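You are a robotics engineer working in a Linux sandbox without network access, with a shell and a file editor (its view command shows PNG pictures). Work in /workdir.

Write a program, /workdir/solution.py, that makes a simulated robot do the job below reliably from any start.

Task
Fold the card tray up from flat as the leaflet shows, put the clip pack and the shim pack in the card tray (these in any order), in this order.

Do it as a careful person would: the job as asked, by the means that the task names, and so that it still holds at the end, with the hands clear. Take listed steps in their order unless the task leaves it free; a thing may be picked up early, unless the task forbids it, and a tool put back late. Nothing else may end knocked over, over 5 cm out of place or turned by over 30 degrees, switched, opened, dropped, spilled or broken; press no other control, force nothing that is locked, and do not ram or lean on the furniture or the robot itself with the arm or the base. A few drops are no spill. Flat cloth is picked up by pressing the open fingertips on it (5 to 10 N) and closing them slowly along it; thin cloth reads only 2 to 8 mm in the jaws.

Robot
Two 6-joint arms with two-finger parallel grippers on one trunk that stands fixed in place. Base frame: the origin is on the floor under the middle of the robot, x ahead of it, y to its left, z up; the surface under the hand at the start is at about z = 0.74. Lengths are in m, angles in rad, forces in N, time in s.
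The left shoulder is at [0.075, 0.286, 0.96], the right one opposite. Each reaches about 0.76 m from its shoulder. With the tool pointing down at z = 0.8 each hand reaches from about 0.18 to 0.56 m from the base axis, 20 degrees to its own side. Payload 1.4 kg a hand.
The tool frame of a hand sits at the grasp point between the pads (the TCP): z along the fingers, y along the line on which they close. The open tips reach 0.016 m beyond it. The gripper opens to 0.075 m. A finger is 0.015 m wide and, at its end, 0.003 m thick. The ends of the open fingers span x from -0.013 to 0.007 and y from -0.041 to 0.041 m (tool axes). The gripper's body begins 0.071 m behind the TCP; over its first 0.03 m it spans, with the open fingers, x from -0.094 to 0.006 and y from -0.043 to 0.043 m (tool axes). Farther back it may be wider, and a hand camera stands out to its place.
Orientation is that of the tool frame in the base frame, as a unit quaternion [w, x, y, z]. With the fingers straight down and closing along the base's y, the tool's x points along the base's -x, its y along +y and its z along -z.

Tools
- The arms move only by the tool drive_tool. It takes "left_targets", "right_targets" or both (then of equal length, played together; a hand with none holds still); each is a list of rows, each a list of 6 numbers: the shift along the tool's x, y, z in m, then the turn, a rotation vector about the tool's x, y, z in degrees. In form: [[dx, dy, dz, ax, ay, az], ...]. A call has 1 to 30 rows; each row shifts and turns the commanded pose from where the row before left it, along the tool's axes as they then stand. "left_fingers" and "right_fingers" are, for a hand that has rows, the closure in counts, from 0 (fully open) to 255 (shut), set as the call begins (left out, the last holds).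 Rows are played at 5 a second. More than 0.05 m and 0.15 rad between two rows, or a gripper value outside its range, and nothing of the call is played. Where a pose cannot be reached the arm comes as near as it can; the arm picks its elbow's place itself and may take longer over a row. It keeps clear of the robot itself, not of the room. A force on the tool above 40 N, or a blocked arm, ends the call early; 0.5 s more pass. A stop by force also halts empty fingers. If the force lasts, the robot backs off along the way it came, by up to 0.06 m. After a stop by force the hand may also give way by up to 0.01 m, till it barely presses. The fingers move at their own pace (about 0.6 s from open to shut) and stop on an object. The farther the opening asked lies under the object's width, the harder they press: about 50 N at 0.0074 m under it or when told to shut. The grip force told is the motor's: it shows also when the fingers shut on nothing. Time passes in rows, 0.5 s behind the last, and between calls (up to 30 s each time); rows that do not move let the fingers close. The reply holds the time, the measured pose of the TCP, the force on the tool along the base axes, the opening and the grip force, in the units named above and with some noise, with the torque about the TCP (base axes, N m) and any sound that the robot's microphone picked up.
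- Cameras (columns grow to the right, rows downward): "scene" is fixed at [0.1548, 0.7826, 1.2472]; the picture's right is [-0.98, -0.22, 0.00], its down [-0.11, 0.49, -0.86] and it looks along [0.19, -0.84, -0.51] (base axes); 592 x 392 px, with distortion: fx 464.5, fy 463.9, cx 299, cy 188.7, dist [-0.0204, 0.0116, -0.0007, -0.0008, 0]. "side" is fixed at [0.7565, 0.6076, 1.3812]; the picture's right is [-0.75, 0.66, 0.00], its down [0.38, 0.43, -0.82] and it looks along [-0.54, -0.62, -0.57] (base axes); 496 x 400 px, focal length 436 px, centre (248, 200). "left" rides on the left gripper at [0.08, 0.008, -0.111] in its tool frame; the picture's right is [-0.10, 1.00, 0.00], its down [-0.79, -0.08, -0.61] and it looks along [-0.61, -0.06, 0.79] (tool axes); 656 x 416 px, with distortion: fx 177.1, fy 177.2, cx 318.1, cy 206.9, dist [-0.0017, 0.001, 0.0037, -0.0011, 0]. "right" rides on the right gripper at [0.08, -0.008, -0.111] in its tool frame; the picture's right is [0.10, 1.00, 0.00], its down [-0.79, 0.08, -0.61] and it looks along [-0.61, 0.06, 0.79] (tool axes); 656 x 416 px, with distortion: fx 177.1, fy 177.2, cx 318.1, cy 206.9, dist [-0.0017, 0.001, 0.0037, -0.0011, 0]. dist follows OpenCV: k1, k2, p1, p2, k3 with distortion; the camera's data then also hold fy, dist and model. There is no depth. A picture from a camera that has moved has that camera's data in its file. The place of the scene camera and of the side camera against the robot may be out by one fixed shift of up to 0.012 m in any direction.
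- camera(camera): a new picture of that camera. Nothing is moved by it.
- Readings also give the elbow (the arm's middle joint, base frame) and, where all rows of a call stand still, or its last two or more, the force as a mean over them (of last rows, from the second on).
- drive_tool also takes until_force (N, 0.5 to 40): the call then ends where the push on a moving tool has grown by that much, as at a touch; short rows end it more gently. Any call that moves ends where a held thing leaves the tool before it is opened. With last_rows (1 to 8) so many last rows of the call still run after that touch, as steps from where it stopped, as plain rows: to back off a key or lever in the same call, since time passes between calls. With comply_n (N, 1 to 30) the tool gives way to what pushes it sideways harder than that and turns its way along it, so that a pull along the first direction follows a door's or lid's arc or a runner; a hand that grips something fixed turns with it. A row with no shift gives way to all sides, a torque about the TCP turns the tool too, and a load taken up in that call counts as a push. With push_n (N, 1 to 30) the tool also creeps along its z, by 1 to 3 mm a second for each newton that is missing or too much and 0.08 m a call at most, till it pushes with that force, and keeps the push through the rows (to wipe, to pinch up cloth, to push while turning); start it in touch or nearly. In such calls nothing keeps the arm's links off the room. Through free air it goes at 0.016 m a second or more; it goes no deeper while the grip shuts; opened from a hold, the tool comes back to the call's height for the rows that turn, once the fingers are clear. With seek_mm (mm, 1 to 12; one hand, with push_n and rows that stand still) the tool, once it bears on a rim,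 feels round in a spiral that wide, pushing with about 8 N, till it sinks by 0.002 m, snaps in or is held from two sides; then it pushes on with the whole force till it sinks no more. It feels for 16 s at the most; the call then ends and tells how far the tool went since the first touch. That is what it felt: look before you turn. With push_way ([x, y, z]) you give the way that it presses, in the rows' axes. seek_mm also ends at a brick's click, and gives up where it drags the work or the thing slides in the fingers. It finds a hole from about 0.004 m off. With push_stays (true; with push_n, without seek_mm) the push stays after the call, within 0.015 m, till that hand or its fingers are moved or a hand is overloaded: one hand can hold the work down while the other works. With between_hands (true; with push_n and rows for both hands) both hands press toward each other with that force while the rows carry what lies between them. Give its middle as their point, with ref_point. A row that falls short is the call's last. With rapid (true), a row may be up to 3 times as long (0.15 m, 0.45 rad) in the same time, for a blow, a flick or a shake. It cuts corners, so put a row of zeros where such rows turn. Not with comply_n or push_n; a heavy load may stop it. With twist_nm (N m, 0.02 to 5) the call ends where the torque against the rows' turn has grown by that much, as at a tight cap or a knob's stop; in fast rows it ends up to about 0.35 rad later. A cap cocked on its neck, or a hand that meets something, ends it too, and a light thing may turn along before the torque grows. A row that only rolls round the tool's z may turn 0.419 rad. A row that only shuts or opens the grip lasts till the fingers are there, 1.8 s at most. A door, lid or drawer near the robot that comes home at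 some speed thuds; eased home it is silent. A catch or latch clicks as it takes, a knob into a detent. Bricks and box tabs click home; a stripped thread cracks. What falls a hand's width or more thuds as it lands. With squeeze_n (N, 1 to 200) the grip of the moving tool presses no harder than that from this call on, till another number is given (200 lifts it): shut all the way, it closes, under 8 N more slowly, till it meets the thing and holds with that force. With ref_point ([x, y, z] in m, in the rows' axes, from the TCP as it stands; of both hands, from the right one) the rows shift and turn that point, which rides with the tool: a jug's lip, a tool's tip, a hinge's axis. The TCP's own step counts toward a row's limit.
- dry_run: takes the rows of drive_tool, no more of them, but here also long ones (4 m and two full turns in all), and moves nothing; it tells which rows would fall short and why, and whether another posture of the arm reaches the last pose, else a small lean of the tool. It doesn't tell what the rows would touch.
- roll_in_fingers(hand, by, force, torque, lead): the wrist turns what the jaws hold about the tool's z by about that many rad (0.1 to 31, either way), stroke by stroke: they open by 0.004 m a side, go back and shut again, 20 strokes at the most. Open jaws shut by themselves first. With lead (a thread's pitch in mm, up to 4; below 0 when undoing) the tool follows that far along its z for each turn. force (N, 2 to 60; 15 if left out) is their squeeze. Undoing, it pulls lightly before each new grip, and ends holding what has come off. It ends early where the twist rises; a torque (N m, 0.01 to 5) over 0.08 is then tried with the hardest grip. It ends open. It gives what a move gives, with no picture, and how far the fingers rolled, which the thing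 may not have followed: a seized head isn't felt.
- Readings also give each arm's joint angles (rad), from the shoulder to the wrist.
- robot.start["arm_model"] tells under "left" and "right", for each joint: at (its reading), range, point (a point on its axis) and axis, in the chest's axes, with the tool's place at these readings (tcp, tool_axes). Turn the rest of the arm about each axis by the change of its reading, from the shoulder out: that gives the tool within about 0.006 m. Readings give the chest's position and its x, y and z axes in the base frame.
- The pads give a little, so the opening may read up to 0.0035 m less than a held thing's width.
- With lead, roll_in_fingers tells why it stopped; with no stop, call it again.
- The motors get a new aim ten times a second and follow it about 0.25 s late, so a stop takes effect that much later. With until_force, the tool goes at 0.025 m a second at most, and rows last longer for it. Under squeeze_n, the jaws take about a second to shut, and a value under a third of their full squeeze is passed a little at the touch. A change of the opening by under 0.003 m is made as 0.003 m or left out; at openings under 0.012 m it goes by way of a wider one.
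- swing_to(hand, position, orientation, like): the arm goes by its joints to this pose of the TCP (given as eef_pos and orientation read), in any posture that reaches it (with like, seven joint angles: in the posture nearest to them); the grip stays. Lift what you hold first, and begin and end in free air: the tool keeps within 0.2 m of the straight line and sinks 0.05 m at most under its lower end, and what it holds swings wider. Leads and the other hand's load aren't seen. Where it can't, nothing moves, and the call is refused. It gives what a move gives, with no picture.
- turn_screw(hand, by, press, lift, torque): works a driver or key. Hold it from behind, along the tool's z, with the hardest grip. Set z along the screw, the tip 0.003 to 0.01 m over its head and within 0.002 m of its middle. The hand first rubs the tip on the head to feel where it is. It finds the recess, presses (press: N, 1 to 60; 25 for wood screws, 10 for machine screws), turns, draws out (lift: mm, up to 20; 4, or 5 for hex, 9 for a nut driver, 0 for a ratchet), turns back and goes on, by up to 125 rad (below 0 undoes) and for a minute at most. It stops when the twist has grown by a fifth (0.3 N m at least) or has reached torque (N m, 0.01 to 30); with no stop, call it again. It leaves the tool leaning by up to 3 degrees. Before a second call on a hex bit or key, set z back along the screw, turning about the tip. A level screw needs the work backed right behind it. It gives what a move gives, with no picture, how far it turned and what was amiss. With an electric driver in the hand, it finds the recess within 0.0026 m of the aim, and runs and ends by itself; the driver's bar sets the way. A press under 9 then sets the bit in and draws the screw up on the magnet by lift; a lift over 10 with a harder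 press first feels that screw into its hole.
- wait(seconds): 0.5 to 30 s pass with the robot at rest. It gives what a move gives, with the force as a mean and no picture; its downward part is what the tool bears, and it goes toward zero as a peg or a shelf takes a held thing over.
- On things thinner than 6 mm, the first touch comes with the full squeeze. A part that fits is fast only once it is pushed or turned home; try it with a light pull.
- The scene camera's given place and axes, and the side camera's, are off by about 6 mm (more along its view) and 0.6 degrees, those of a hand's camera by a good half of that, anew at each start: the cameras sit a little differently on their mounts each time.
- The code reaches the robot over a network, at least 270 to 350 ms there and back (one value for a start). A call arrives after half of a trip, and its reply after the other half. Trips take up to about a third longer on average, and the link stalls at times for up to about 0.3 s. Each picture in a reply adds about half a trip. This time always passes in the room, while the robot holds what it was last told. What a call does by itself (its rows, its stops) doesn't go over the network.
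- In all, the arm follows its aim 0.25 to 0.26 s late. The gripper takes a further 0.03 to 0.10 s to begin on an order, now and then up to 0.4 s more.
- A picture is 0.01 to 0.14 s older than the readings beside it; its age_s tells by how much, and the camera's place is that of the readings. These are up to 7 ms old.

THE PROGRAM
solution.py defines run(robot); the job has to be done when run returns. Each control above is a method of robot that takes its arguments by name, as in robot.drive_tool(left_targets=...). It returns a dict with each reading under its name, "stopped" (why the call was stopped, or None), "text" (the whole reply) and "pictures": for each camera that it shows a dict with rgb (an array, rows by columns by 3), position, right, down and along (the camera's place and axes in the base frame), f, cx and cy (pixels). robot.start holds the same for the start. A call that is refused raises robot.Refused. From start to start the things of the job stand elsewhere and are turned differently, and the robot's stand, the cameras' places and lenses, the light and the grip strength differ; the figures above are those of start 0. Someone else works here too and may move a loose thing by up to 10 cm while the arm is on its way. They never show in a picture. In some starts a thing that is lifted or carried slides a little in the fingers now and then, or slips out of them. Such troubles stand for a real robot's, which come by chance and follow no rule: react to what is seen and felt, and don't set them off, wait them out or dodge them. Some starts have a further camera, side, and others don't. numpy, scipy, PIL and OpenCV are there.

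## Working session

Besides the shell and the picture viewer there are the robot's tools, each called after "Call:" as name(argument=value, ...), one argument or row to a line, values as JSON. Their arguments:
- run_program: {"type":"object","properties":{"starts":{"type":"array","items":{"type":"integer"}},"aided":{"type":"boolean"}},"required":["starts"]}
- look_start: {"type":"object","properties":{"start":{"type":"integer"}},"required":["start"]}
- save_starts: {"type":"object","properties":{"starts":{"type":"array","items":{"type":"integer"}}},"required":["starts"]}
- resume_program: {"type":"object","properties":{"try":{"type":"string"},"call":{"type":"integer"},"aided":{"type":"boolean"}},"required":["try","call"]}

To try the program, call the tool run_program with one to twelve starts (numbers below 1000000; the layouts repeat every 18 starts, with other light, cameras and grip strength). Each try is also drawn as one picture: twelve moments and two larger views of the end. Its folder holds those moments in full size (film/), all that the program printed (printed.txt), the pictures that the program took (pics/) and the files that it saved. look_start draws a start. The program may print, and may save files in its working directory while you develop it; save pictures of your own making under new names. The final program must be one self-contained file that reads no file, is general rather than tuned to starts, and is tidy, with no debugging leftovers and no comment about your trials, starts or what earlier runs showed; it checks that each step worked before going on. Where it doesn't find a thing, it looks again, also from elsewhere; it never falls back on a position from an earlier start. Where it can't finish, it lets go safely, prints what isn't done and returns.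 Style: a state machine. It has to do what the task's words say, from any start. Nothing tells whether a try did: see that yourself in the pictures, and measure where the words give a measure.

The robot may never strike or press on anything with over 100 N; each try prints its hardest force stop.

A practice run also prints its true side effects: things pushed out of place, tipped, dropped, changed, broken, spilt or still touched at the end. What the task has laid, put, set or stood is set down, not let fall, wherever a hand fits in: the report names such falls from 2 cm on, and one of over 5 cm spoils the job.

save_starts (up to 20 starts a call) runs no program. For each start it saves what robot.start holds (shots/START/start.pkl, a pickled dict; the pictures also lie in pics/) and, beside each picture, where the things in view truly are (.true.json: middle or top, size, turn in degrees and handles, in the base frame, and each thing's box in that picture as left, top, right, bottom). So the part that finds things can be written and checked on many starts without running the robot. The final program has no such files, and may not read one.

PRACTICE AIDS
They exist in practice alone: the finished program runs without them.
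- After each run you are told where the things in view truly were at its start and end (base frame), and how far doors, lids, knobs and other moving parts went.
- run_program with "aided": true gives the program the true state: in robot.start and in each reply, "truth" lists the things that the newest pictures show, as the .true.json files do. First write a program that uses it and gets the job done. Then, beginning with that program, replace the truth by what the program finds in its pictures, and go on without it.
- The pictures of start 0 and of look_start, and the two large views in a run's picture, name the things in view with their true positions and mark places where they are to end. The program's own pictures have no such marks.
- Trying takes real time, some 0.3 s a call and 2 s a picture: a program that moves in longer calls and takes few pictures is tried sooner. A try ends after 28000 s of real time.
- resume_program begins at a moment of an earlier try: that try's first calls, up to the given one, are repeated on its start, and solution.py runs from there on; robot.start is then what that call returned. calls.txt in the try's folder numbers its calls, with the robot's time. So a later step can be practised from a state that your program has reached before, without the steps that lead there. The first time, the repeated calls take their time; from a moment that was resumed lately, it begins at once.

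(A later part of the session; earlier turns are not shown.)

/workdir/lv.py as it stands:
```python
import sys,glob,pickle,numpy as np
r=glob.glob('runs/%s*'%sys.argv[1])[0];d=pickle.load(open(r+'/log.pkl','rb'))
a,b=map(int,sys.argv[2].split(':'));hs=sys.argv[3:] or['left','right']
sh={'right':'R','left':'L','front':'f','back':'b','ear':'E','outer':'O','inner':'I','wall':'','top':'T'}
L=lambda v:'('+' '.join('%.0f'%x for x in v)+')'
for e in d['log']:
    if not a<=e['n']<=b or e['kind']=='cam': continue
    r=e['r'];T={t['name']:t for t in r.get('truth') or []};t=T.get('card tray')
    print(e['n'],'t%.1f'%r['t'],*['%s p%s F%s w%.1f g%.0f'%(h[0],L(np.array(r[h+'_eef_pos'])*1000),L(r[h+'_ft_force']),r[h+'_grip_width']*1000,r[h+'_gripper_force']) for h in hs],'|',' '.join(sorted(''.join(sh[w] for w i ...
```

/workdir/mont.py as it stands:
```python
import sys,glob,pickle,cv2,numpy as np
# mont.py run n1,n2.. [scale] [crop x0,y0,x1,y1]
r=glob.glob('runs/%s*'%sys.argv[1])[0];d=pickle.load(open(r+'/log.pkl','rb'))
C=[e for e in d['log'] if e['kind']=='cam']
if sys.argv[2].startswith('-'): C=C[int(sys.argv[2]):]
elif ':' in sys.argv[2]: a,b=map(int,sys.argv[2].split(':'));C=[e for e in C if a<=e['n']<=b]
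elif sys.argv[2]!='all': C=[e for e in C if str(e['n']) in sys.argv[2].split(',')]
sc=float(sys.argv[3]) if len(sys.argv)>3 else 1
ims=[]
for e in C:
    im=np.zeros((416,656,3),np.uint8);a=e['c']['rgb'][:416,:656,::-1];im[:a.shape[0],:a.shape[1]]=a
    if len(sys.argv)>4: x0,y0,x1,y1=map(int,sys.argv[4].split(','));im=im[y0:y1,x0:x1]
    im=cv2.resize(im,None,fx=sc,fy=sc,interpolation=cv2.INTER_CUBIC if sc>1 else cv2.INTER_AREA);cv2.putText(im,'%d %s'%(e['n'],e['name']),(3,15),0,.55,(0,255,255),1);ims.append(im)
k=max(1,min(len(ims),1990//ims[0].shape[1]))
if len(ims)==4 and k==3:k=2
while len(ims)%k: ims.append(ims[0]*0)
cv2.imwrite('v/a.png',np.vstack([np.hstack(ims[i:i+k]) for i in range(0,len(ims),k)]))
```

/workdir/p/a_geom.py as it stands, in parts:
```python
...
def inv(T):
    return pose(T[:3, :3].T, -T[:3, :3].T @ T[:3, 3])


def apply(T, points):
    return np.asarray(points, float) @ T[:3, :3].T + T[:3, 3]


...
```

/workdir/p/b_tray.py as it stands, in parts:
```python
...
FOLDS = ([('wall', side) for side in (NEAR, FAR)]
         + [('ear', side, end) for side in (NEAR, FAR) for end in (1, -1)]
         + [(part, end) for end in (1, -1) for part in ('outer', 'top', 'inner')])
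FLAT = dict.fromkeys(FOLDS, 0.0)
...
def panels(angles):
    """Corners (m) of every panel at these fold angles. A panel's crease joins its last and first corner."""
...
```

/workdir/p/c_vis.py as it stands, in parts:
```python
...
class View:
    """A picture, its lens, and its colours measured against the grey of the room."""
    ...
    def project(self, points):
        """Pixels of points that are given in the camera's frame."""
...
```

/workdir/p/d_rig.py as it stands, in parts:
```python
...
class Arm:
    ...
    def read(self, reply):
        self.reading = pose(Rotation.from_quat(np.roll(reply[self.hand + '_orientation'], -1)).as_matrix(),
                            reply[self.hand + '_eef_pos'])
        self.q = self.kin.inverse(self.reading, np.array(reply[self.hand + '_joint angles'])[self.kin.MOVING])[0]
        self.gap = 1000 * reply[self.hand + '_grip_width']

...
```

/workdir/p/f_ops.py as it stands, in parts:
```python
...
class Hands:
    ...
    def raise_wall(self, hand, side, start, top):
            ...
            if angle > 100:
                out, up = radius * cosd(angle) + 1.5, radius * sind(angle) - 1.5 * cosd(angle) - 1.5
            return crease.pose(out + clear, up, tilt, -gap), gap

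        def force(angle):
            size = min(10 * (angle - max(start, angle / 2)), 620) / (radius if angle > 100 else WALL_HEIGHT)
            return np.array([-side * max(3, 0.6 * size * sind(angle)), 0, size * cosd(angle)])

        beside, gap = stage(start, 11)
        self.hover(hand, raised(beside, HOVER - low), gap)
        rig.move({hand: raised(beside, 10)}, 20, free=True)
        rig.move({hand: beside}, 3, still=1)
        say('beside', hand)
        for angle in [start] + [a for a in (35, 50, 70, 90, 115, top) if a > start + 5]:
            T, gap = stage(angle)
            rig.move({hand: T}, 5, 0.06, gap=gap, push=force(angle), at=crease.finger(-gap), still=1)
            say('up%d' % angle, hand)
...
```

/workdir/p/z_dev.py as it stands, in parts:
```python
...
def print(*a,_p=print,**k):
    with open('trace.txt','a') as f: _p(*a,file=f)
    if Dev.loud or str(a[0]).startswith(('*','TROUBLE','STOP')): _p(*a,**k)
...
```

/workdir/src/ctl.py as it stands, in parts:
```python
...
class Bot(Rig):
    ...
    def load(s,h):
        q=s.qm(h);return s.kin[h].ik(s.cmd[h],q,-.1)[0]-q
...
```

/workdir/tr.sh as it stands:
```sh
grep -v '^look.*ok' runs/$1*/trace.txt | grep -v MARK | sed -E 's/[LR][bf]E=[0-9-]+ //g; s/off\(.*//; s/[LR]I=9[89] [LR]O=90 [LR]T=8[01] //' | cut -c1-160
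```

Call:
run_program(
  starts=[2,8,9,10],
  aided=true,
)

```text
start 2: the program ran to its end; ended at 852 s after 422 calls; force stops 0; side effects: none; picture: runs/071_start2/film.png
truly, at the start (base frame, m): card tray middle [0.532, 0.065, 0.741], turned -78.0 degrees; clip pack middle [0.59, 0.339, 0.753], turned 156.0 degrees; card tray inside top [0.536, 0.066, 0.743], turned -78.0 degrees; shim pack middle [0.522, -0.262, 0.751], turned 42.0 degrees; card tray right front ear middle [0.465, -0.087, 0.741], turned to 0.0 degrees (shut 90.0, open 0.0); card tray front wall middle [0.436, 0.045, 0.741], turned to 0.0 degrees (shut 90.0, open 0.0); card tray right outer wall middle [0.561, -0.072, 0.741], turned to 0.0 degrees (shut 90.0, open 0.0); card tray right wall top middle [0.568, -0.106, 0.741], turned to 0.0 degrees (shut 90.0, open 0.0); card tray right inner wall middle [0.575, -0.14, 0.741], turned to 0.0 degrees (shut 90.0, open 0.0); card tray left front ear middle [0.41, 0.177, 0.741], turned to 0.0 degrees (shut 90.0, open 0.0); card tray right back ear middle [0.655, -0.047, 0.741], turned to 0.0 degrees (shut 90.0, open 0.0); card tray left outer wall middle [0.503, 0.202, 0.741], turned to 0.0 degrees (shut 90.0, open 0.0); card tray left inner wall middle [0.489, 0.27, 0.741], turned to 0.0 degrees (shut 90.0, open 0.0); card tray back wall middle [0.628, 0.085, 0.741], turned to 0.0 degrees (shut 90.0, open 0.0); card tray left wall top middle [0.496, 0.236, 0.741], turned to 0.0 degrees (shut 90.0, open 0.0)
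truly, at the end (base frame, m): card tray middle [0.424, 0.057, 0.741], turned -85.0 degrees; clip pack middle [0.59, 0.339, 0.753], turned 156.0 degrees; card tray inside top [0.428, 0.058, 0.743], turned -85.0 degrees; shim pack middle [0.522, -0.262, 0.751], turned 42.0 degrees; card tray left wall top middle [0.415, 0.162, 0.805], turned to 80.3 degrees (shut 90.0, open 0.0); card tray left inner wall middle [0.416, 0.158, 0.775], turned to 99.0 degrees (shut 90.0, open 0.0); card tray left outer wall middle [0.415, 0.165, 0.773], turned to 89.6 degrees (shut 90.0, open 0.0); card tray left front ear middle [0.379, 0.159, 0.771], turned to 89.6 degrees (shut 90.0, open 0.0); card tray left back ear middle [0.452, 0.165, 0.772], turned to 89.6 degrees (shut 90.0, open 0.0); card tray front wall middle [0.359, 0.052, 0.773], turned to 90.8 degrees (shut 90.0, open 0.0); card tray back wall middle [0.491, 0.063, 0.773], turned to 90.1 degrees (shut 90.0, open 0.0); card tray right wall top middle [0.433, -0.047, 0.805], turned to 81.1 degrees (shut 90.0, open 0.0); card tray right inner wall middle [0.433, -0.044, 0.775], turned to 98.2 degrees (shut 90.0, open 0.0); card tray right front ear middle [0.397, -0.05, 0.771], turned to 89.6 degrees (shut 90.0, open 0.0); card tray right outer wall middle [0.434, -0.051, 0.773], turned to 89.6 degrees (shut 90.0, open 0.0); card tray right back ear middle [0.47, -0.044, 0.772], turned to 89.6 degrees (shut 90.0, open 0.0)
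truly, parts that move: card tray right front ear turns from 90 (shut) to 0 (open) degrees: 0 at the start, -13.6 to 146 on the way, 89.6 at the end; card tray front wall turns from 90 (shut) to 0 (open) degrees: 0 at the start, 0 to 141.4 on the way, 90.8 at the end; card tray right outer wall turns from 90 (shut) to 0 (open) degrees: 0 at the start, -0.1 to 90.4 on the way, 89.6 at the end; card tray right wall top turns from 90 (shut) to 0 (open) degrees: 0 at the start, 0 to 99.7 on the way, 81.1 at the end; card tray right inner wall turns from 90 (shut) to 0 (open) degrees: 0 at the start, -0.1 to 110.4 on the way, 98.2 at the end; card tray left front ear turns from 90 (shut) to 0 (open) degrees: 0 at the start, -13.6 to 149.7 on the way, 89.6 at the end; card tray right back ear turns from 90 (shut) to 0 (open) degrees: 0 at the start, -14.2 to 144.3 on the way, 89.6 at the end; card tray left outer wall turns from 90 (shut) to 0 (open) degrees: 0 at the start, -0.1 to 94.7 on the way, 89.6 at the end
* endleft 350 LI=99 LO=90 LT=80 LbE=90 LfE=90 RbE=76 RfE=77 b=89 f=88 tray(423 51 5) off(-15 4 1)
* endright 422 LI=99 LO=90 LT=80 LbE=90 LfE=90 RI=98 RO=90 RT=81 RbE=90 RfE=90 b=90 f=91 tray(424 57 5) off(-13 4 -0)

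start 8: the program ran to its end; ended at 462 s after 220 calls; force stops 0; side effects: none; picture: runs/071_start8/film.png
truly, at the start (base frame, m): card tray middle [0.414, 0.068, 0.741], turned -117.0 degrees; clip pack middle [0.532, 0.338, 0.753], turned -13.0 degrees; card tray inside top [0.417, 0.066, 0.743], turned -117.0 degrees; shim pack middle [0.445, -0.287, 0.751], turned 75.0 degrees; card tray right wall top middle [0.335, -0.088, 0.741], turned to 0.0 degrees (shut 90.0, open 0.0); card tray right inner wall middle [0.319, -0.118, 0.741], turned to 0.0 degrees (shut 90.0, open 0.0); card tray right outer wall middle [0.35, -0.057, 0.741], turned to 0.0 degrees (shut 90.0, open 0.0); card tray right front ear middle [0.267, -0.008, 0.741], turned to 0.0 degrees (shut 90.0, open 0.0); card tray right back ear middle [0.439, -0.096, 0.741], turned to 0.0 degrees (shut 90.0, open 0.0); card tray front wall middle [0.326, 0.113, 0.741], turned to 0.0 degrees (shut 90.0, open 0.0); card tray back wall middle [0.501, 0.023, 0.741], turned to 0.0 degrees (shut 90.0, open 0.0); card tray left outer wall middle [0.477, 0.193, 0.741], turned to 0.0 degrees (shut 90.0, open 0.0); card tray left front ear middle [0.389, 0.232, 0.741], turned to 0.0 degrees (shut 90.0, open 0.0); card tray left back ear middle [0.561, 0.144, 0.741], turned to 0.0 degrees (shut 90.0, open 0.0); card tray left inner wall middle [0.509, 0.254, 0.741], turned to 0.0 degrees (shut 90.0, open 0.0); card tray left wall top middle [0.493, 0.224, 0.741], turned to 0.0 degrees (shut 90.0, open 0.0)
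truly, at the end (base frame, m): card tray middle [0.416, 0.069, 0.741], turned -95.0 degrees; clip pack middle [0.532, 0.338, 0.753], turned -13.0 degrees; card tray inside top [0.42, 0.069, 0.743], turned -95.0 degrees; shim pack middle [0.445, -0.287, 0.751], turned 75.0 degrees; card tray front wall middle [0.341, 0.076, 0.772], turned to 72.7 degrees (shut 90.0, open 0.0); card tray left front ear middle [0.353, 0.21, 0.77], turned to -1.2 degrees (shut 90.0, open 0.0); card tray left outer wall middle [0.429, 0.208, 0.742], turned to 0.1 degrees (shut 90.0, open 0.0); card tray left wall top middle [0.432, 0.243, 0.742], turned to 0.1 degrees (shut 90.0, open 0.0); card tray back wall middle [0.514, 0.06, 0.747], turned to 9.8 degrees (shut 90.0, open 0.0); card tray left back ear middle [0.524, 0.195, 0.747], turned to 0.0 degrees (shut 90.0, open 0.0); card tray left inner wall middle [0.435, 0.277, 0.742], turned to -0.0 degrees (shut 90.0, open 0.0); card tray right front ear middle [0.329, -0.058, 0.77], turned to -1.2 degrees (shut 90.0, open 0.0); card tray right outer wall middle [0.404, -0.07, 0.742], turned to 0.0 degrees (shut 90.0, open 0.0); card tray right back ear middle [0.5, -0.074, 0.747], turned to 0.0 degrees (shut 90.0, open 0.0); card tray right inner wall middle [0.398, -0.139, 0.742], turned to -0.0 degrees (shut 90.0, open 0.0); card tray right wall top middle [0.401, -0.105, 0.742], turned to 0.1 degrees (shut 90.0, open 0.0)
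truly, parts that move: card tray right wall top turns from 90 (shut) to 0 (open) degrees: 0 at the start, 0 to 0.1 on the way, 0.1 at the end; card tray right inner wall turns from 90 (shut) to 0 (open) degrees: 0 at the start, 0 to 0 on the way, -0 at the end; card tray right outer wall turns from 90 (shut) to 0 (open) degrees: 0 at the start, 0 to 0.1 on the way, 0 at the end; card tray right front ear turns from 90 (shut) to 0 (open) degrees: 0 at the start, -13.4 to 0 on the way, -1.2 at the end; card tray right back ear turns from 90 (shut) to 0 (open) degrees: 0 at the start, 0 to 0 on the way, 0 at the end; card tray front wall turns from 90 (shut) to 0 (open) degrees: 0 at the start, 0 to 141.3 on the way, 72.7 at the end; card tray back wall turns from 90 (shut) to 0 (open) degrees: 0 at the start, 0 to 51.8 on the way, 9.8 at the end; card tray left outer wall turns from 90 (shut) to 0 (open) degrees: 0 at the start, 0 to 0.1 on the way, 0.1 at the end

start 9: the program ran to its end; ended at 888 s after 423 calls; force stops 0; side effects: none; picture: runs/071_start9/film.png
truly, at the start (base frame, m): card tray middle [0.434, -0.064, 0.741], turned 97.0 degrees; clip pack middle [0.506, 0.283, 0.753], turned -169.0 degrees; card tray inside top [0.43, -0.065, 0.743], turned 97.0 degrees; shim pack middle [0.532, -0.528, 0.751], turned -110.0 degrees; card tray left back ear middle [0.355, -0.211, 0.741], turned to 0.0 degrees (shut 90.0, open 0.0); card tray left outer wall middle [0.452, -0.203, 0.741], turned to 0.0 degrees (shut 90.0, open 0.0); card tray left wall top middle [0.456, -0.238, 0.741], turned to 0.0 degrees (shut 90.0, open 0.0); card tray left inner wall middle [0.46, -0.272, 0.741], turned to 0.0 degrees (shut 90.0, open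 0.0); card tray back wall middle [0.336, -0.077, 0.741], turned to 0.0 degrees (shut 90.0, open 0.0); card tray left front ear middle [0.547, -0.186, 0.741], turned to 0.0 degrees (shut 90.0, open 0.0); card tray front wall middle [0.531, -0.052, 0.741], turned to 0.0 degrees (shut 90.0, open 0.0); card tray right back ear middle [0.32, 0.057, 0.741], turned to 0.0 degrees (shut 90.0, open 0.0); card tray right outer wall middle [0.416, 0.074, 0.741], turned to 0.0 degrees (shut 90.0, open 0.0); card tray right wall top middle [0.411, 0.109, 0.741], turned to 0.0 degrees (shut 90.0, open 0.0); card tray right inner wall middle [0.407, 0.143, 0.741], turned to 0.0 degrees (shut 90.0, open 0.0); card tray right front ear middle [0.512, 0.082, 0.741], turned to 0.0 degrees (shut 90.0, open 0.0)
truly, at the end (base frame, m): card tray middle [0.397, -0.024, 0.741], turned 91.0 degrees; clip pack middle [0.506, 0.283, 0.753], turned -169.0 degrees; card tray inside top [0.393, -0.024, 0.743], turned 91.0 degrees; shim pack middle [0.532, -0.528, 0.751], turned -110.0 degrees; card tray right wall top middle [0.395, 0.081, 0.805], turned to 80.3 degrees (shut 90.0, open 0.0); card tray right inner wall middle [0.395, 0.077, 0.775], turned to 98.9 degrees (shut 90.0, open 0.0); card tray right back ear middle [0.359, 0.08, 0.771], turned to 89.6 degrees (shut 90.0, open 0.0); card tray right outer wall middle [0.395, 0.084, 0.773], turned to 89.6 degrees (shut 90.0, open 0.0); card tray right front ear middle [0.432, 0.082, 0.772], turned to 89.6 degrees (shut 90.0, open 0.0); card tray back wall middle [0.331, -0.025, 0.773], turned to 90.8 degrees (shut 90.0, open 0.0); card tray front wall middle [0.464, -0.023, 0.773], turned to 89.0 degrees (shut 90.0, open 0.0); card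 tray left wall top middle [0.399, -0.129, 0.805], turned to 80.9 degrees (shut 90.0, open 0.0); card tray left inner wall middle [0.399, -0.125, 0.775], turned to 98.3 degrees (shut 90.0, open 0.0); card tray left back ear middle [0.363, -0.13, 0.771], turned to 89.6 degrees (shut 90.0, open 0.0); card tray left outer wall middle [0.399, -0.133, 0.773], turned to 89.6 degrees (shut 90.0, open 0.0); card tray left front ear middle [0.436, -0.128, 0.772], turned to 89.6 degrees (shut 90.0, open 0.0)
truly, parts that move: card tray left back ear turns from 90 (shut) to 0 (open) degrees: 0 at the start, -11.8 to 146.2 on the way, 89.6 at the end; card tray left outer wall turns from 90 (shut) to 0 (open) degrees: 0 at the start, -0.1 to 90.4 on the way, 89.6 at the end; card tray left wall top turns from 90 (shut) to 0 (open) degrees: 0 at the start, 0 to 99.4 on the way, 80.9 at the end; card tray left inner wall turns from 90 (shut) to 0 (open) degrees: 0 at the start, -0.2 to 111.2 on the way, 98.3 at the end; card tray back wall turns from 90 (shut) to 0 (open) degrees: 0 at the start, 0 to 140.5 on the way, 90.8 at the end; card tray left front ear turns from 90 (shut) to 0 (open) degrees: 0 at the start, -11 to 143.5 on the way, 89.6 at the end; card tray front wall turns from 90 (shut) to 0 (open) degrees: 0 at the start, 0 to 140.1 on the way, 89 at the end; card tray right back ear turns from 90 (shut) to 0 (open) degrees: 0 at the start, -11.8 to 144.5 on the way, 89.6 at the end
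* endleft 351 LbE=78 LfE=77 RI=99 RO=90 RT=80 RbE=90 RfE=90 b=88 f=89 tray(395 -33 0) off(-5 -6 -1)
* endright 423 LI=98 LO=90 LT=81 LbE=90 LfE=90 RI=99 RO=90 RT=80 RbE=90 RfE=90 b=91 f=89 tray(397 -24 1) off(-5 -5 -1)

start 10: the program ran to its end; ended at 848 s after 411 calls; force stops 0; side effects: none; picture: runs/071_start10/film.png
truly, at the start (base frame, m): card tray middle [0.454, -0.05, 0.741], turned -108.0 degrees; clip pack middle [0.385, 0.352, 0.753], turned -138.0 degrees; card tray inside top [0.458, -0.052, 0.743], turned -108.0 degrees; shim pack middle [0.346, -0.343, 0.751], turned -30.0 degrees; card tray left front ear middle [0.404, 0.108, 0.741], turned to 0.0 degrees (shut 90.0, open 0.0); card tray right front ear middle [0.32, -0.148, 0.741], turned to 0.0 degrees (shut 90.0, open 0.0); card tray front wall middle [0.361, -0.02, 0.741], turned to 0.0 degrees (shut 90.0, open 0.0); card tray right outer wall middle [0.411, -0.183, 0.741], turned to 0.0 degrees (shut 90.0, open 0.0); card tray right wall top middle [0.4, -0.217, 0.741], turned to 0.0 degrees (shut 90.0, open 0.0); card tray left outer wall middle [0.498, 0.083, 0.741], turned to 0.0 degrees (shut 90.0, open 0.0); card tray left wall top middle [0.508, 0.116, 0.741], turned to 0.0 degrees (shut 90.0, open 0.0); card tray right inner wall middle [0.389, -0.249, 0.741], turned to 0.0 degrees (shut 90.0, open 0.0); card tray left inner wall middle [0.519, 0.149, 0.741], turned to 0.0 degrees (shut 90.0, open 0.0); card tray right back ear middle [0.504, -0.209, 0.741], turned to 0.0 degrees (shut 90.0, open 0.0); card tray back wall middle [0.547, -0.081, 0.741], turned to 0.0 degrees (shut 90.0, open 0.0); card tray left back ear middle [0.588, 0.048, 0.741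], turned to 0.0 degrees (shut 90.0, open 0.0)
truly, at the end (base frame, m): card tray middle [0.41, -0.026, 0.741], turned -94.0 degrees; clip pack middle [0.385, 0.352, 0.753], turned -138.0 degrees; card tray inside top [0.414, -0.026, 0.743], turned -94.0 degrees; shim pack middle [0.346, -0.343, 0.751], turned -30.0 degrees; card tray left wall top middle [0.417, 0.079, 0.805], turned to 80.1 degrees (shut 90.0, open 0.0); card tray left inner wall middle [0.417, 0.075, 0.775], turned to 99.2 degrees (shut 90.0, open 0.0); card tray left front ear middle [0.381, 0.082, 0.771], turned to 89.6 degrees (shut 90.0, open 0.0); card tray left outer wall middle [0.418, 0.083, 0.773], turned to 89.6 degrees (shut 90.0, open 0.0); card tray left back ear middle [0.454, 0.077, 0.772], turned to 89.6 degrees (shut 90.0, open 0.0); card tray front wall middle [0.344, -0.021, 0.773], turned to 90.8 degrees (shut 90.0, open 0.0); card tray back wall middle [0.476, -0.03, 0.773], turned to 89.5 degrees (shut 90.0, open 0.0); card tray right wall top middle [0.402, -0.131, 0.805], turned to 81.0 degrees (shut 90.0, open 0.0); card tray right inner wall middle [0.403, -0.127, 0.775], turned to 98.3 degrees (shut 90.0, open 0.0); card tray right outer wall middle [0.402, -0.134, 0.773], turned to 89.6 degrees (shut 90.0, open 0.0); card tray right back ear middle [0.439, -0.133, 0.772], turned to 89.6 degrees (shut 90.0, open 0.0); leaflet middle [0.71, 0.06, 0.873], turned -82.0 degrees
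truly, parts that move: card tray left front ear turns from 90 (shut) to 0 (open) degrees: 0 at the start, -11.2 to 145.5 on the way, 89.6 at the end; card tray right front ear turns from 90 (shut) to 0 (open) degrees: 0 at the start, -11.2 to 146.1 on the way, 89.6 at the end; card tray front wall turns from 90 (shut) to 0 (open) degrees: 0 at the start, 0 to 140.3 on the way, 90.8 at the end; card tray right outer wall turns from 90 (shut) to 0 (open) degrees: 0 at the start, -0.1 to 90.4 on the way, 89.6 at the end; card tray right wall top turns from 90 (shut) to 0 (open) degrees: 0 at the start, 0 to 99.4 on the way, 81 at the end; card tray left outer wall turns from 90 (shut) to 0 (open) degrees: 0 at the start, -0.1 to 95.2 on the way, 89.6 at the end; card tray left wall top turns from 90 (shut) to 0 (open) degrees: 0 at the start, 0 to 98.2 on the way, 80.1 at the end; card tray right inner wall turns from 90 (shut) to 0 (open) degrees: 0 at the start, -0.2 to 110.4 on the way, 98.3 at the end
* endleft 339 LI=99 LO=90 LT=80 LbE=90 LfE=90 RbE=77 RfE=78 b=89 f=88 tray(409 -36 -5) off(-14 -2 -1)
* endright 411 LI=99 LO=90 LT=80 LbE=90 LfE=90 RI=98 RO=90 RT=81 RbE=90 b=90 f=91 tray(410 -26 -4) off(-16 -0 -1)
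```

```bash
cd /workdir && cat runs/071_start8/trace.txt | grep -v MARK | sed -E 's/[LR][bf]E=[0-9-]+ //g' | cut -c1-170 | sed -n '20,140p'
```

```text
look l 54 ok q0.97 s2 tip (1 -0 0) tray(419 66 -2) off(-23 -3 -1)
look l 56 ok q0.97 s5 tip (-2 0 1) tray(419 66 -2) off(-23 -4 -1)
look r 59 ok q0.95 s31 tip (-5 -6 -5) tray(419 66 -2) off(-19 -0 -0)
look r 61 ok q0.96 s15 tip (1 -1 1) tray(419 66 -2) off(-19 -1 -0)
look r 63 ok q0.92 s53 tip (-3 7 2) tray(419 66 -2) off(-17 -9 -1)
look r 65 ok q0.92 s11 tip (-1 1 -1) tray(419 66 -2) off(-18 -8 -0)
look r 67 ok q0.95 s5 tip (-0 -1 1) tray(419 66 -2) off(-18 -7 -0)
look r 69 ok q0.95 s15 tip (-1 -5 -0) tray(419 66 -2) off(-16 -3 -0)
look r 71 ok q0.97 s19 tip (-3 1 0) tray(419 66 -2) off(-15 -1 0)
look l 74 ok q0.98 s3 tip (0 -2 1) tray(419 66 -2) off(-15 -0 0)
look l 77 ok q0.98 s1 tip (0 -1 -0) tray(419 66 -2) off(-15 0 0)
pinch 82 l p(-110 71 -6) e(-13 5 -4) F(0 -1 25) w59.3 |  tray(415 68 -1) off(-11 -2 -1)
lift12 83 l p(-105 70 4) e(-8 4 -3) F(-2 -2 23) w59.2 | f=15 tray(415 68 -1) off(-11 -2 -1)
lift22 84 l p(-100 70 9) e(-6 4 -2) F(-3 -1 22) w59.2 | f=24 tray(415 68 -1) off(-11 -2 -1)
look r 90 ok q0.96 s2 tip (2 -0 -0) tray(417 67 -2) off(-16 -1 0)
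look l 93 ok q0.98 s0 tip (-1 -1 0) tray(417 67 -2) off(-15 -0 1)
 pinch-1_0 93 f=8 tray(417 67 -2) off(-15 -0 1)
look l 95 ok q0.96 s1 tip (0 -0 0) tray(417 67 -2) off(-16 -0 0)
look l 98 ok q0.92 s3 tip (0 -2 0) tray(417 67 -2) off(-15 0 0)
pinch 103 l p(-106 71 -6) e(-9 5 -4) F(-1 -2 26) w61.0 | f=8 tray(414 68 -2) off(-12 -1 0)
lift14 104 l p(-101 68 5) e(-6 2 -2) F(-1 -2 21) w60.2 | f=26 tray(414 68 -2) off(-12 -1 0)
lift28 105 l p(-96 69 13) e(-3 3 -2) F(-4 -2 19) w58.2 | f=41 tray(413 68 -2) off(-11 -1 0)
lift42 106 l p(-89 68 19) e(-2 2 -2) F(-4 -1 17) w56.6 | f=56 tray(413 68 -2) off(-11 -1 0)
look r 112 ok q0.96 s1 tip (6 -1 0) tray(413 68 -2) off(-17 0 0)
look l 115 ok q0.97 s0 tip (0 0 1) tray(413 68 -2) off(-17 -2 0)
 pinch-1_1 115 f=30 tray(413 68 -2) off(-17 -2 0)
look r 118 ok q0.96 s5 tip (0 -3 -0) tray(413 68 -2) off(-16 -0 0)
look l 124 ok q0.94 s0 tip (-1 -1 -0) tray(413 68 -2) off(-16 -0 0)
beside 127 l p(-92 58 8) e(3 -0 3) F(1 -1 3) w74.6 | f=30 tray(413 68 -2) off(-16 -0 0)
up29 128 l p(-82 56 10) e(2 -3 5) F(-7 1 1) w74.9 | f=30 tray(413 68 -2) off(-16 -0 0)
up35 129 l p(-80 56 14) e(1 -3 4) F(-5 0 -1) w74.9 | f=34 tray(413 68 -2) off(-16 -0 0)
up50 130 l p(-69 56 26) e(1 -3 1) F(-4 -1 -5) w74.9 | f=49 tray(413 68 -2) off(-16 -0 0)
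up70 131 l p(-60 56 35) e(3 -3 5) F(-8 1 -1) w58.2 | f=69 tray(414 68 -3) off(-17 -0 1)
up90 132 l p(-38 55 37) e(15 -3 2) F(-8 1 1) w40.4 | f=99 tray(414 68 -3) off(-17 -0 1)
up115 133 l p(-10 58 34) e(19 -0 -4) F(-10 1 1) w40.6 | f=124 tray(419 68 -6) off(-22 -0 4)
up150 134 l p(-1 58 29) e(7 -0 4) F(1 -0 11) w40.4 | f=139 tray(419 68 -6) off(-22 -0 4)
look r 143 ok q0.96 s2 tip (-3 -1 0) tray(419 68 -6) off(-15 -1 1)
look l 146 ok q0.97 s0 tip (-0 -1 -0) tray(419 68 -6) off(-15 -0 1)
 raise-1_0 146 f=81 tray(419 68 -6) off(-15 -0 1)
look l 148 ok q0.96 s6 tip (-2 -1 -0) tray(419 68 -6) off(-14 -0 1)
look l 151 ok q0.91 s6 tip (-2 -2 -0) tray(419 68 -6) off(-13 -0 1)
pinch 156 l p(93 64 -10) e(-4 -2 -8) F(2 -2 26) w66.8 | f=81 tray(420 68 -6) off(-14 -0 1)
lift12 157 l p(89 64 0) e(-4 -2 -7) F(3 -2 20) w66.0 | b=15 f=81 tray(420 68 -6) off(-14 -0 1)
lift22 158 l p(90 63 5) e(-2 -3 -7) F(4 -1 16) w59.7 | b=24 f=81 tray(420 68 -6) off(-14 -0 1)
look r 164 ok q0.96 s1 tip (4 1 0) tray(416 68 -5) off(-14 -1 0)
look l 167 ok q0.97 s1 tip (1 -2 0) tray(416 68 -5) off(-15 1 0)
 pinch1_0 167 b=8 f=81 tray(416 68 -5) off(-15 1 0)
look l 169 ok q0.96 s5 tip (-1 1 -1) tray(416 68 -5) off(-14 0 0)
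look l 172 ok q0.89 s3 tip (-2 -1 -0) tray(416 68 -5) off(-13 1 0)
pinch 177 l p(96 63 -8) e(-1 -3 -6) F(-1 -1 23) w66.0 | b=8 f=81 tray(418 69 -6) off(-15 -0 1)
lift14 178 l p(92 63 1) e(-1 -3 -7) F(4 -1 18) w59.8 | b=25 f=81 tray(418 69 -6) off(-15 -0 1)
lift28 179 l p(90 64 7) e(-4 -2 -7) F(3 -1 17) w58.8 | b=37 f=81 tray(418 69 -6) off(-15 -0 1)
lift42 180 l p(86 63 14) e(-3 -3 -6) F(2 -1 16) w58.2 | b=52 f=81 tray(418 69 -6) off(-15 -0 1)
look r 186 ok q0.96 s1 tip (0 0 -0) tray(416 69 -5) off(-14 -1 0)
look l 189 ok q0.97 s0 tip (0 -2 0) tray(416 69 -5) off(-14 0 0)
 pinch1_1 189 b=27 f=81 tray(416 69 -5) off(-14 0 0)
look r 192 ok q0.94 s0 tip (1 1 0) tray(416 69 -5) off(-15 -0 0)
look l 198 ok q0.92 s1 tip (-2 1 0) tray(416 69 -5) off(-13 -2 0)
beside 201 l p(91 61 2) e(-5 2 -1) F(-4 1 4) w74.4 | f=81 tray(416 69 -5) off(-13 -2 0)
up26 202 l p(81 60 1) e(-5 2 -1) F(7 -1 0) w74.5 | f=81 tray(416 69 -5) off(-13 -2 0)
up35 203 l p(65 61 6) e(-16 2 -4) F(7 -0 0) w74.4 | b=5 f=81 tray(416 69 -5) off(-13 -2 0)
up50 204 l p(48 60 22) e(-22 1 -4) F(6 -0 -2) w74.4 | b=10 f=81 tray(416 69 -5) off(-13 -2 0)
up70 205 l p(39 59 23) e(-24 0 -7) F(5 0 -2) w57.3 | b=10 f=81 tray(416 69 -5) off(-13 -2 0)
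up90 206 l p(12 63 15) e(-42 4 -19) F(6 -0 -3) w40.3 | b=10 f=81 tray(416 69 -5) off(-13 -2 0)
up115 207 l p(-44 72 2) e(-73 14 -35) F(6 -0 -2) w40.2 | b=10 f=73 tray(416 69 -5) off(-13 -2 0)
up150 208 l p(-45 72 3) e(-53 14 -21) F(-3 -0 8) w40.3 | b=10 f=73 tray(416 69 -5) off(-13 -2 0)
look r 217 ok q0.96 s1 tip (-0 -1 0) tray(416 69 -5) off(-13 -1 0)
look l 220 ok q0.98 s0 tip (1 -1 0) tray(416 69 -5) off(-14 -0 0)
 raise1_0 220 b=10 f=73 tray(416 69 -5) off(-14 -0 0)
cpu 32
```

```bash
cd /workdir && python3 lv.py 071_start8 189:204 | cut -c1-200; python3 mont.py 071_start8 198,189 1.4
```

```text
190 t401.6 l p(327 301 921) F(4 -1 1) w0.0 g40 r p(320 -298 922) F(4 0 -0) w0.0 g41 | b=27 f=81 (416 69 741) yaw-95 tilt0 
191 t404.9 l p(327 301 921) F(3 -2 1) w0.0 g40 r p(379 16 846) F(-4 -4 1) w0.0 g41 | b=27 f=81 (416 69 741) yaw-95 tilt0 
193 t407.1 l p(327 301 920) F(4 -1 0) w0.0 g41 r p(380 17 846) F(3 2 0) w0.0 g41 | b=27 f=81 (416 69 741) yaw-95 tilt0 
194 t409.2 l p(326 301 920) F(4 -0 1) w0.0 g40 r p(377 16 773) F(1 -0 3) w0.0 g41 | b=27 f=81 (416 69 741) yaw-95 tilt0 
195 t410.9 l p(326 301 920) F(3 -0 0) w0.0 g41 r p(373 13 762) F(0 -1 8) w0.0 g41 | b=27 f=81 (416 69 741) yaw-95 tilt0 
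196 t412.4 l p(326 301 920) F(3 -0 -0) w0.0 g40 r p(374 10 759) F(-1 0 23) w0.0 g41 | b=27 f=81 (416 69 741) yaw-95 tilt0 
197 t416.1 l p(521 122 854) F(-8 2 -0) w74.4 g0 r p(374 10 759) F(-1 -1 22) w0.0 g41 | b=27 f=81 (416 69 741) yaw-95 tilt0 
199 t418.3 l p(522 119 855) F(-7 3 -0) w74.4 g0 r p(374 10 759) F(-2 -1 21) w0.0 g41 | b=27 f=81 (416 69 741) yaw-95 tilt0 
200 t420.4 l p(514 122 775) F(-0 2 4) w74.4 g0 r p(374 10 759) F(-1 -0 21) w0.0 g41 | b=11 f=81 (416 69 741) yaw-95 tilt0 
201 t422.3 l p(514 121 764) F(-4 2 4) w74.4 g0 r p(374 10 759) F(-2 1 21) w0.0 g41 | f=81 (416 69 741) yaw-95 tilt0 
202 t424.1 l p(504 121 764) F(7 -1 0) w74.5 g1 r p(374 10 759) F(-1 -1 22) w0.0 g40 | f=81 (416 69 741) yaw-95 tilt0 
203 t425.6 l p(489 123 769) F(6 -1 0) w74.4 g1 r p(374 10 759) F(-1 -1 21) w0.0 g41 | b=5 f=81 (416 69 741) yaw-95 tilt0 
204 t427.4 l p(472 124 784) F(6 -1 -2) w74.4 g0 r p(374 10 759) F(-1 -1 23) w0.0 g41 | b=10 f=81 (416 69 741) yaw-95 tilt0 
```

View /workdir/v/a.png

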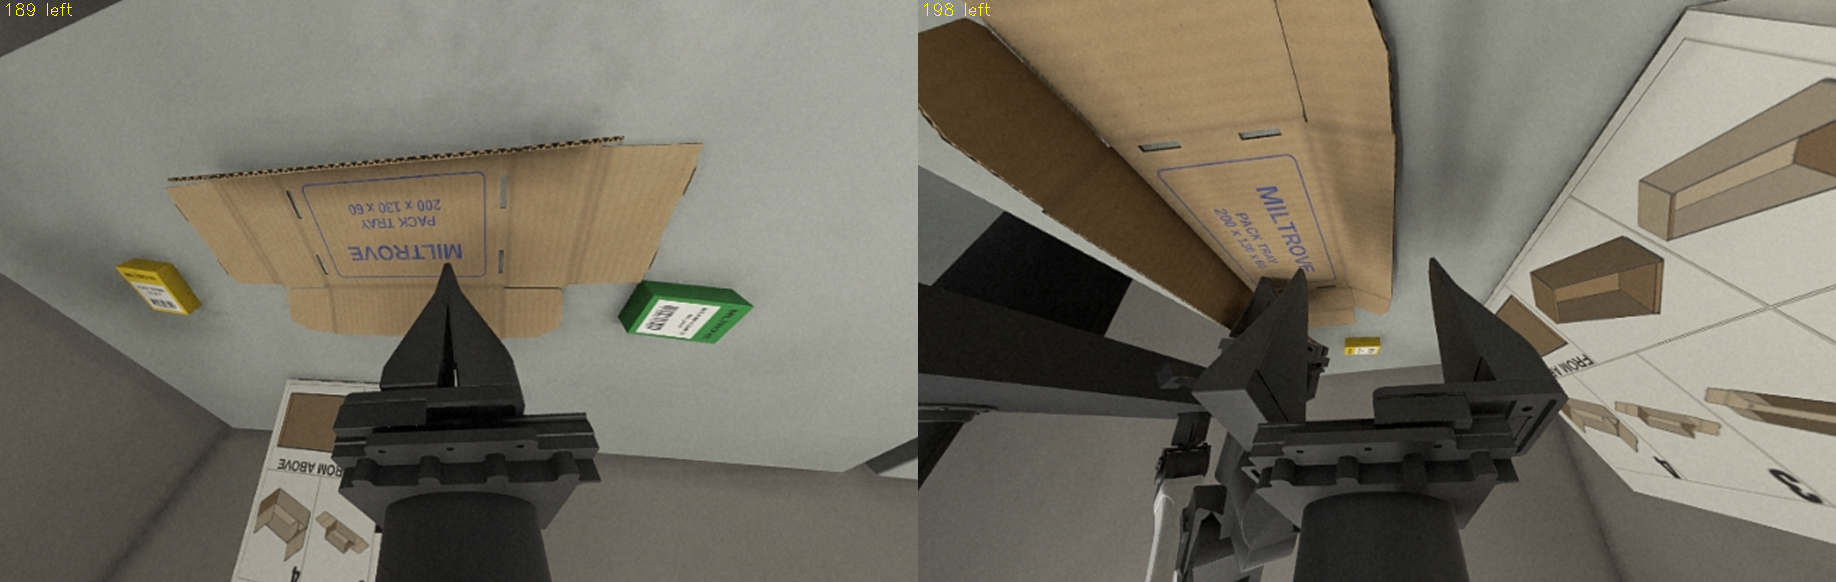

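```bash
cd /workdir && sed -i 's/beside, gap = stage(start, 11)/beside, gap = stage(start, 18)/' p/f_ops.py && cat > lib.py <<'E'
import glob,pickle,numpy as np,cv2,sys,time
src=''.join(open(n).read() for n in sorted(glob.glob('/workdir/p/[a-y]_*.py')))
exec(src)
np.set_printoptions(precision=3, suppress=True, linewidth=200)
def true_angles(truth,tray):
    A={};T={t['name']:t for t in truth or []}
    for n,t in T.items():
        if 'now' not in t: continue
        x,y,_=apply(inv(tray),t['pivot']);side=1 if x>0 else -1;end=1 if y>0 else -1
        A[('ear',side,end) if 'ear' in n else ('outer',end) if 'outer' in n else ('inner',end) if 'inner' in n else ('top',end) if 'top' in n else ('wall',side)]=t['now']
    return A
def fmt(A): return 'W %3.0f %3.0f | E %3.0f %3.0f %3.0f %3.0f | L %3.0f %3.0f %3.0f | R %3.0f %3.0f %3.0f'%tuple(A.get(k,np.nan) for k in FOLDS)
E
cat > ds1.py <<'E'
from lib import *
out=[]
for r in sorted(glob.glob('runs/06[4-9]*')+glob.glob('runs/07*')):
    try: d=pickle.load(open(r+'/log.pkl','rb'))
    except Exception as e: print(r,e);continue
    A=dict(FLAT);prev=None;tray=None
    C=[e for e in d['log'] if e['kind']=='cam' and 'tray' in e]
    tray=C[0]['tray']
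    for e in d['log']:
        if e['kind']=='cam' and 'tray' in e: tray=e['tray']
        A.update(true_angles(e['truth'] if e['kind']=='cam' else e['r'].get('truth'),tray))
        if e['kind']=='cam' and e.get('seen') is not None:
            eye=inv(e['seen'])[:3,3]*1000
            if eye[2]>205 and abs(eye[0]+95)<35 and e['gap']<3 and abs(eye[1])<130:
                e['A']=dict(A)
                if prev is not None and e['n']-prev['n']==3: out.append((r,prev,e))
                prev=e
print(len(out))
for r,a,b in out: print(r,b['n'],fmt(b['A']))
pickle.dump(out,open('/tmp/ds1.pkl','wb'))
E
python3 ds1.py | awk 'NR%3==1' | head -50
```

```text
79
runs/068_start0 133 W  82   0 | E  -1  -1   0   0 | L   0   0  -0 | R   0   0  -0
runs/068_start0 219 W  81  83 | E  -1  -1  -2  -2 | L   0   0  -0 | R   0   0  -0
runs/068_start0 353 W  88  90 | E  90  74  90  74 | L  90  81  98 | R   0   0  -0
runs/068_start13 115 W  31   0 | E   0   0   0   0 | L   0   0  -0 | R  -0   0  -0
runs/068_start13 200 W  82  27 | E  -4  -4   0   0 | L   0   0  -0 | R   0   0  -0
runs/068_start13 299 W  75  74 | E  76  74  74  76 | L   0   0  -0 | R   0   0  -0
runs/068_start2 115 W  32   0 | E   0   0   0   0 | L   0   0  -0 | R   0   0  -0
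runs/068_start2 194 W  83   8 | E  -2  -2   0   0 | L   0   0  -0 | R   0   0  -0
runs/068_start2 275 W  82  77 | E  -2  -2  -1  -1 | L   0   0  -0 | R   0   0  -0
runs/068_start8 93 W   8   0 | E   0   0   0   0 | L   0   0   0 | R   0   0  -0
runs/068_start8 178 W  76   8 | E  -1  -1   0   0 | L   0   0   0 | R   0   0  -0
runs/068_start8 265 W  77  73 | E  36  -1  75  -6 | L   0   0   0 | R   0   0  -0
runs/069_start13 327 W  75  66 | E  76  74  74  76 | L   0   0  -0 | R   0   0  -0
runs/070_start13 371 W  88  89 | E  90  74  90  76 | L  90  81  98 | R   0   0  -0
runs/071_start10 103 W  28   0 | E   0   0   0   0 | L   0   0  -0 | R   0   0  -0
runs/071_start10 177 W  80  26 | E  -1  -1   0   0 | L   0   0  -0 | R   0   0  -0
runs/071_start10 268 W  79  76 | E  77  78  75  77 | L   0   0  -0 | R   0   0  -0
runs/071_start2 93 W   9   0 | E   0   0   0   0 | L   0   0  -0 | R   0   0  -0
runs/071_start2 166 W  81   7 | E  -1  -1   0   0 | L  -0   0  -0 | R   0   0  -0
runs/071_start2 249 W  77  74 | E  78  -1  76  -1 | L   0   0  -0 | R   0   0  -0
runs/071_start2 422 W  91  90 | E  90  90  90  90 | L  90  80  99 | R  90  81  98
runs/071_start8 146 W  81   0 | E  -1  -1   0   0 | L   0   0  -0 | R   0   0  -0
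runs/071_start8 220 W  73  10 | E  -1  -1   0   0 | L   0   0  -0 | R   0   0  -0
runs/071_start9 133 W  81   0 | E  -1  -1   0   0 | L   0   0  -0 | R   0   0  -0
runs/071_start9 219 W  80  82 | E  -1  -1  -1  -1 | L   0   0  -0 | R   0   0  -0
runs/071_start9 351 W  88  89 | E  90  78  90  77 | L  90  80  99 | R   1   0  -0
```

```bash
cd /workdir && cat > est1.py <<'E'
from lib import *
D=pickle.load(open('/tmp/ds1.pkl','rb'))
ims=[]
for r,a,b in [D[i] for i in (9,18,19,20,35,63)]:
    for e in (a,b):
        im=e['c']['rgb'][...,::-1].copy();v=View(e['c'])
        for k,c in panels(e['A']).items():
            cv2.polylines(im,[np.round(v.project(apply(e['seen'],c))*8).astype(np.int32)],True,(0,0,255),1,cv2.LINE_AA,3)
        ims.append(im[40:300,60:600])
    print(fmt(b['A']))
cv2.imwrite('v/a.png',np.vstack([np.hstack(ims[i:i+3]) for i in range(0,12,3)]))
E
python3 est1.py
```

```text
W  91  89 | E  90  90  90  90 | L  90  81  98 | R  90  80  99
W  82  83 | E  82  74  82  76 | L  53  34  68 | R   0   0  -0
W   8   0 | E   0   0   0   0 | L   0   0  -0 | R   0   0  -0
W  32   0 | E   0   0   0   0 | L   0   0  -0 | R   0   0  -0
W  77  73 | E  36  -1  75  -6 | L   0   0   0 | R   0   0  -0
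W   8   0 | E   0   0   0   0 | L   0   0  -0 | R   0   0  -0
```

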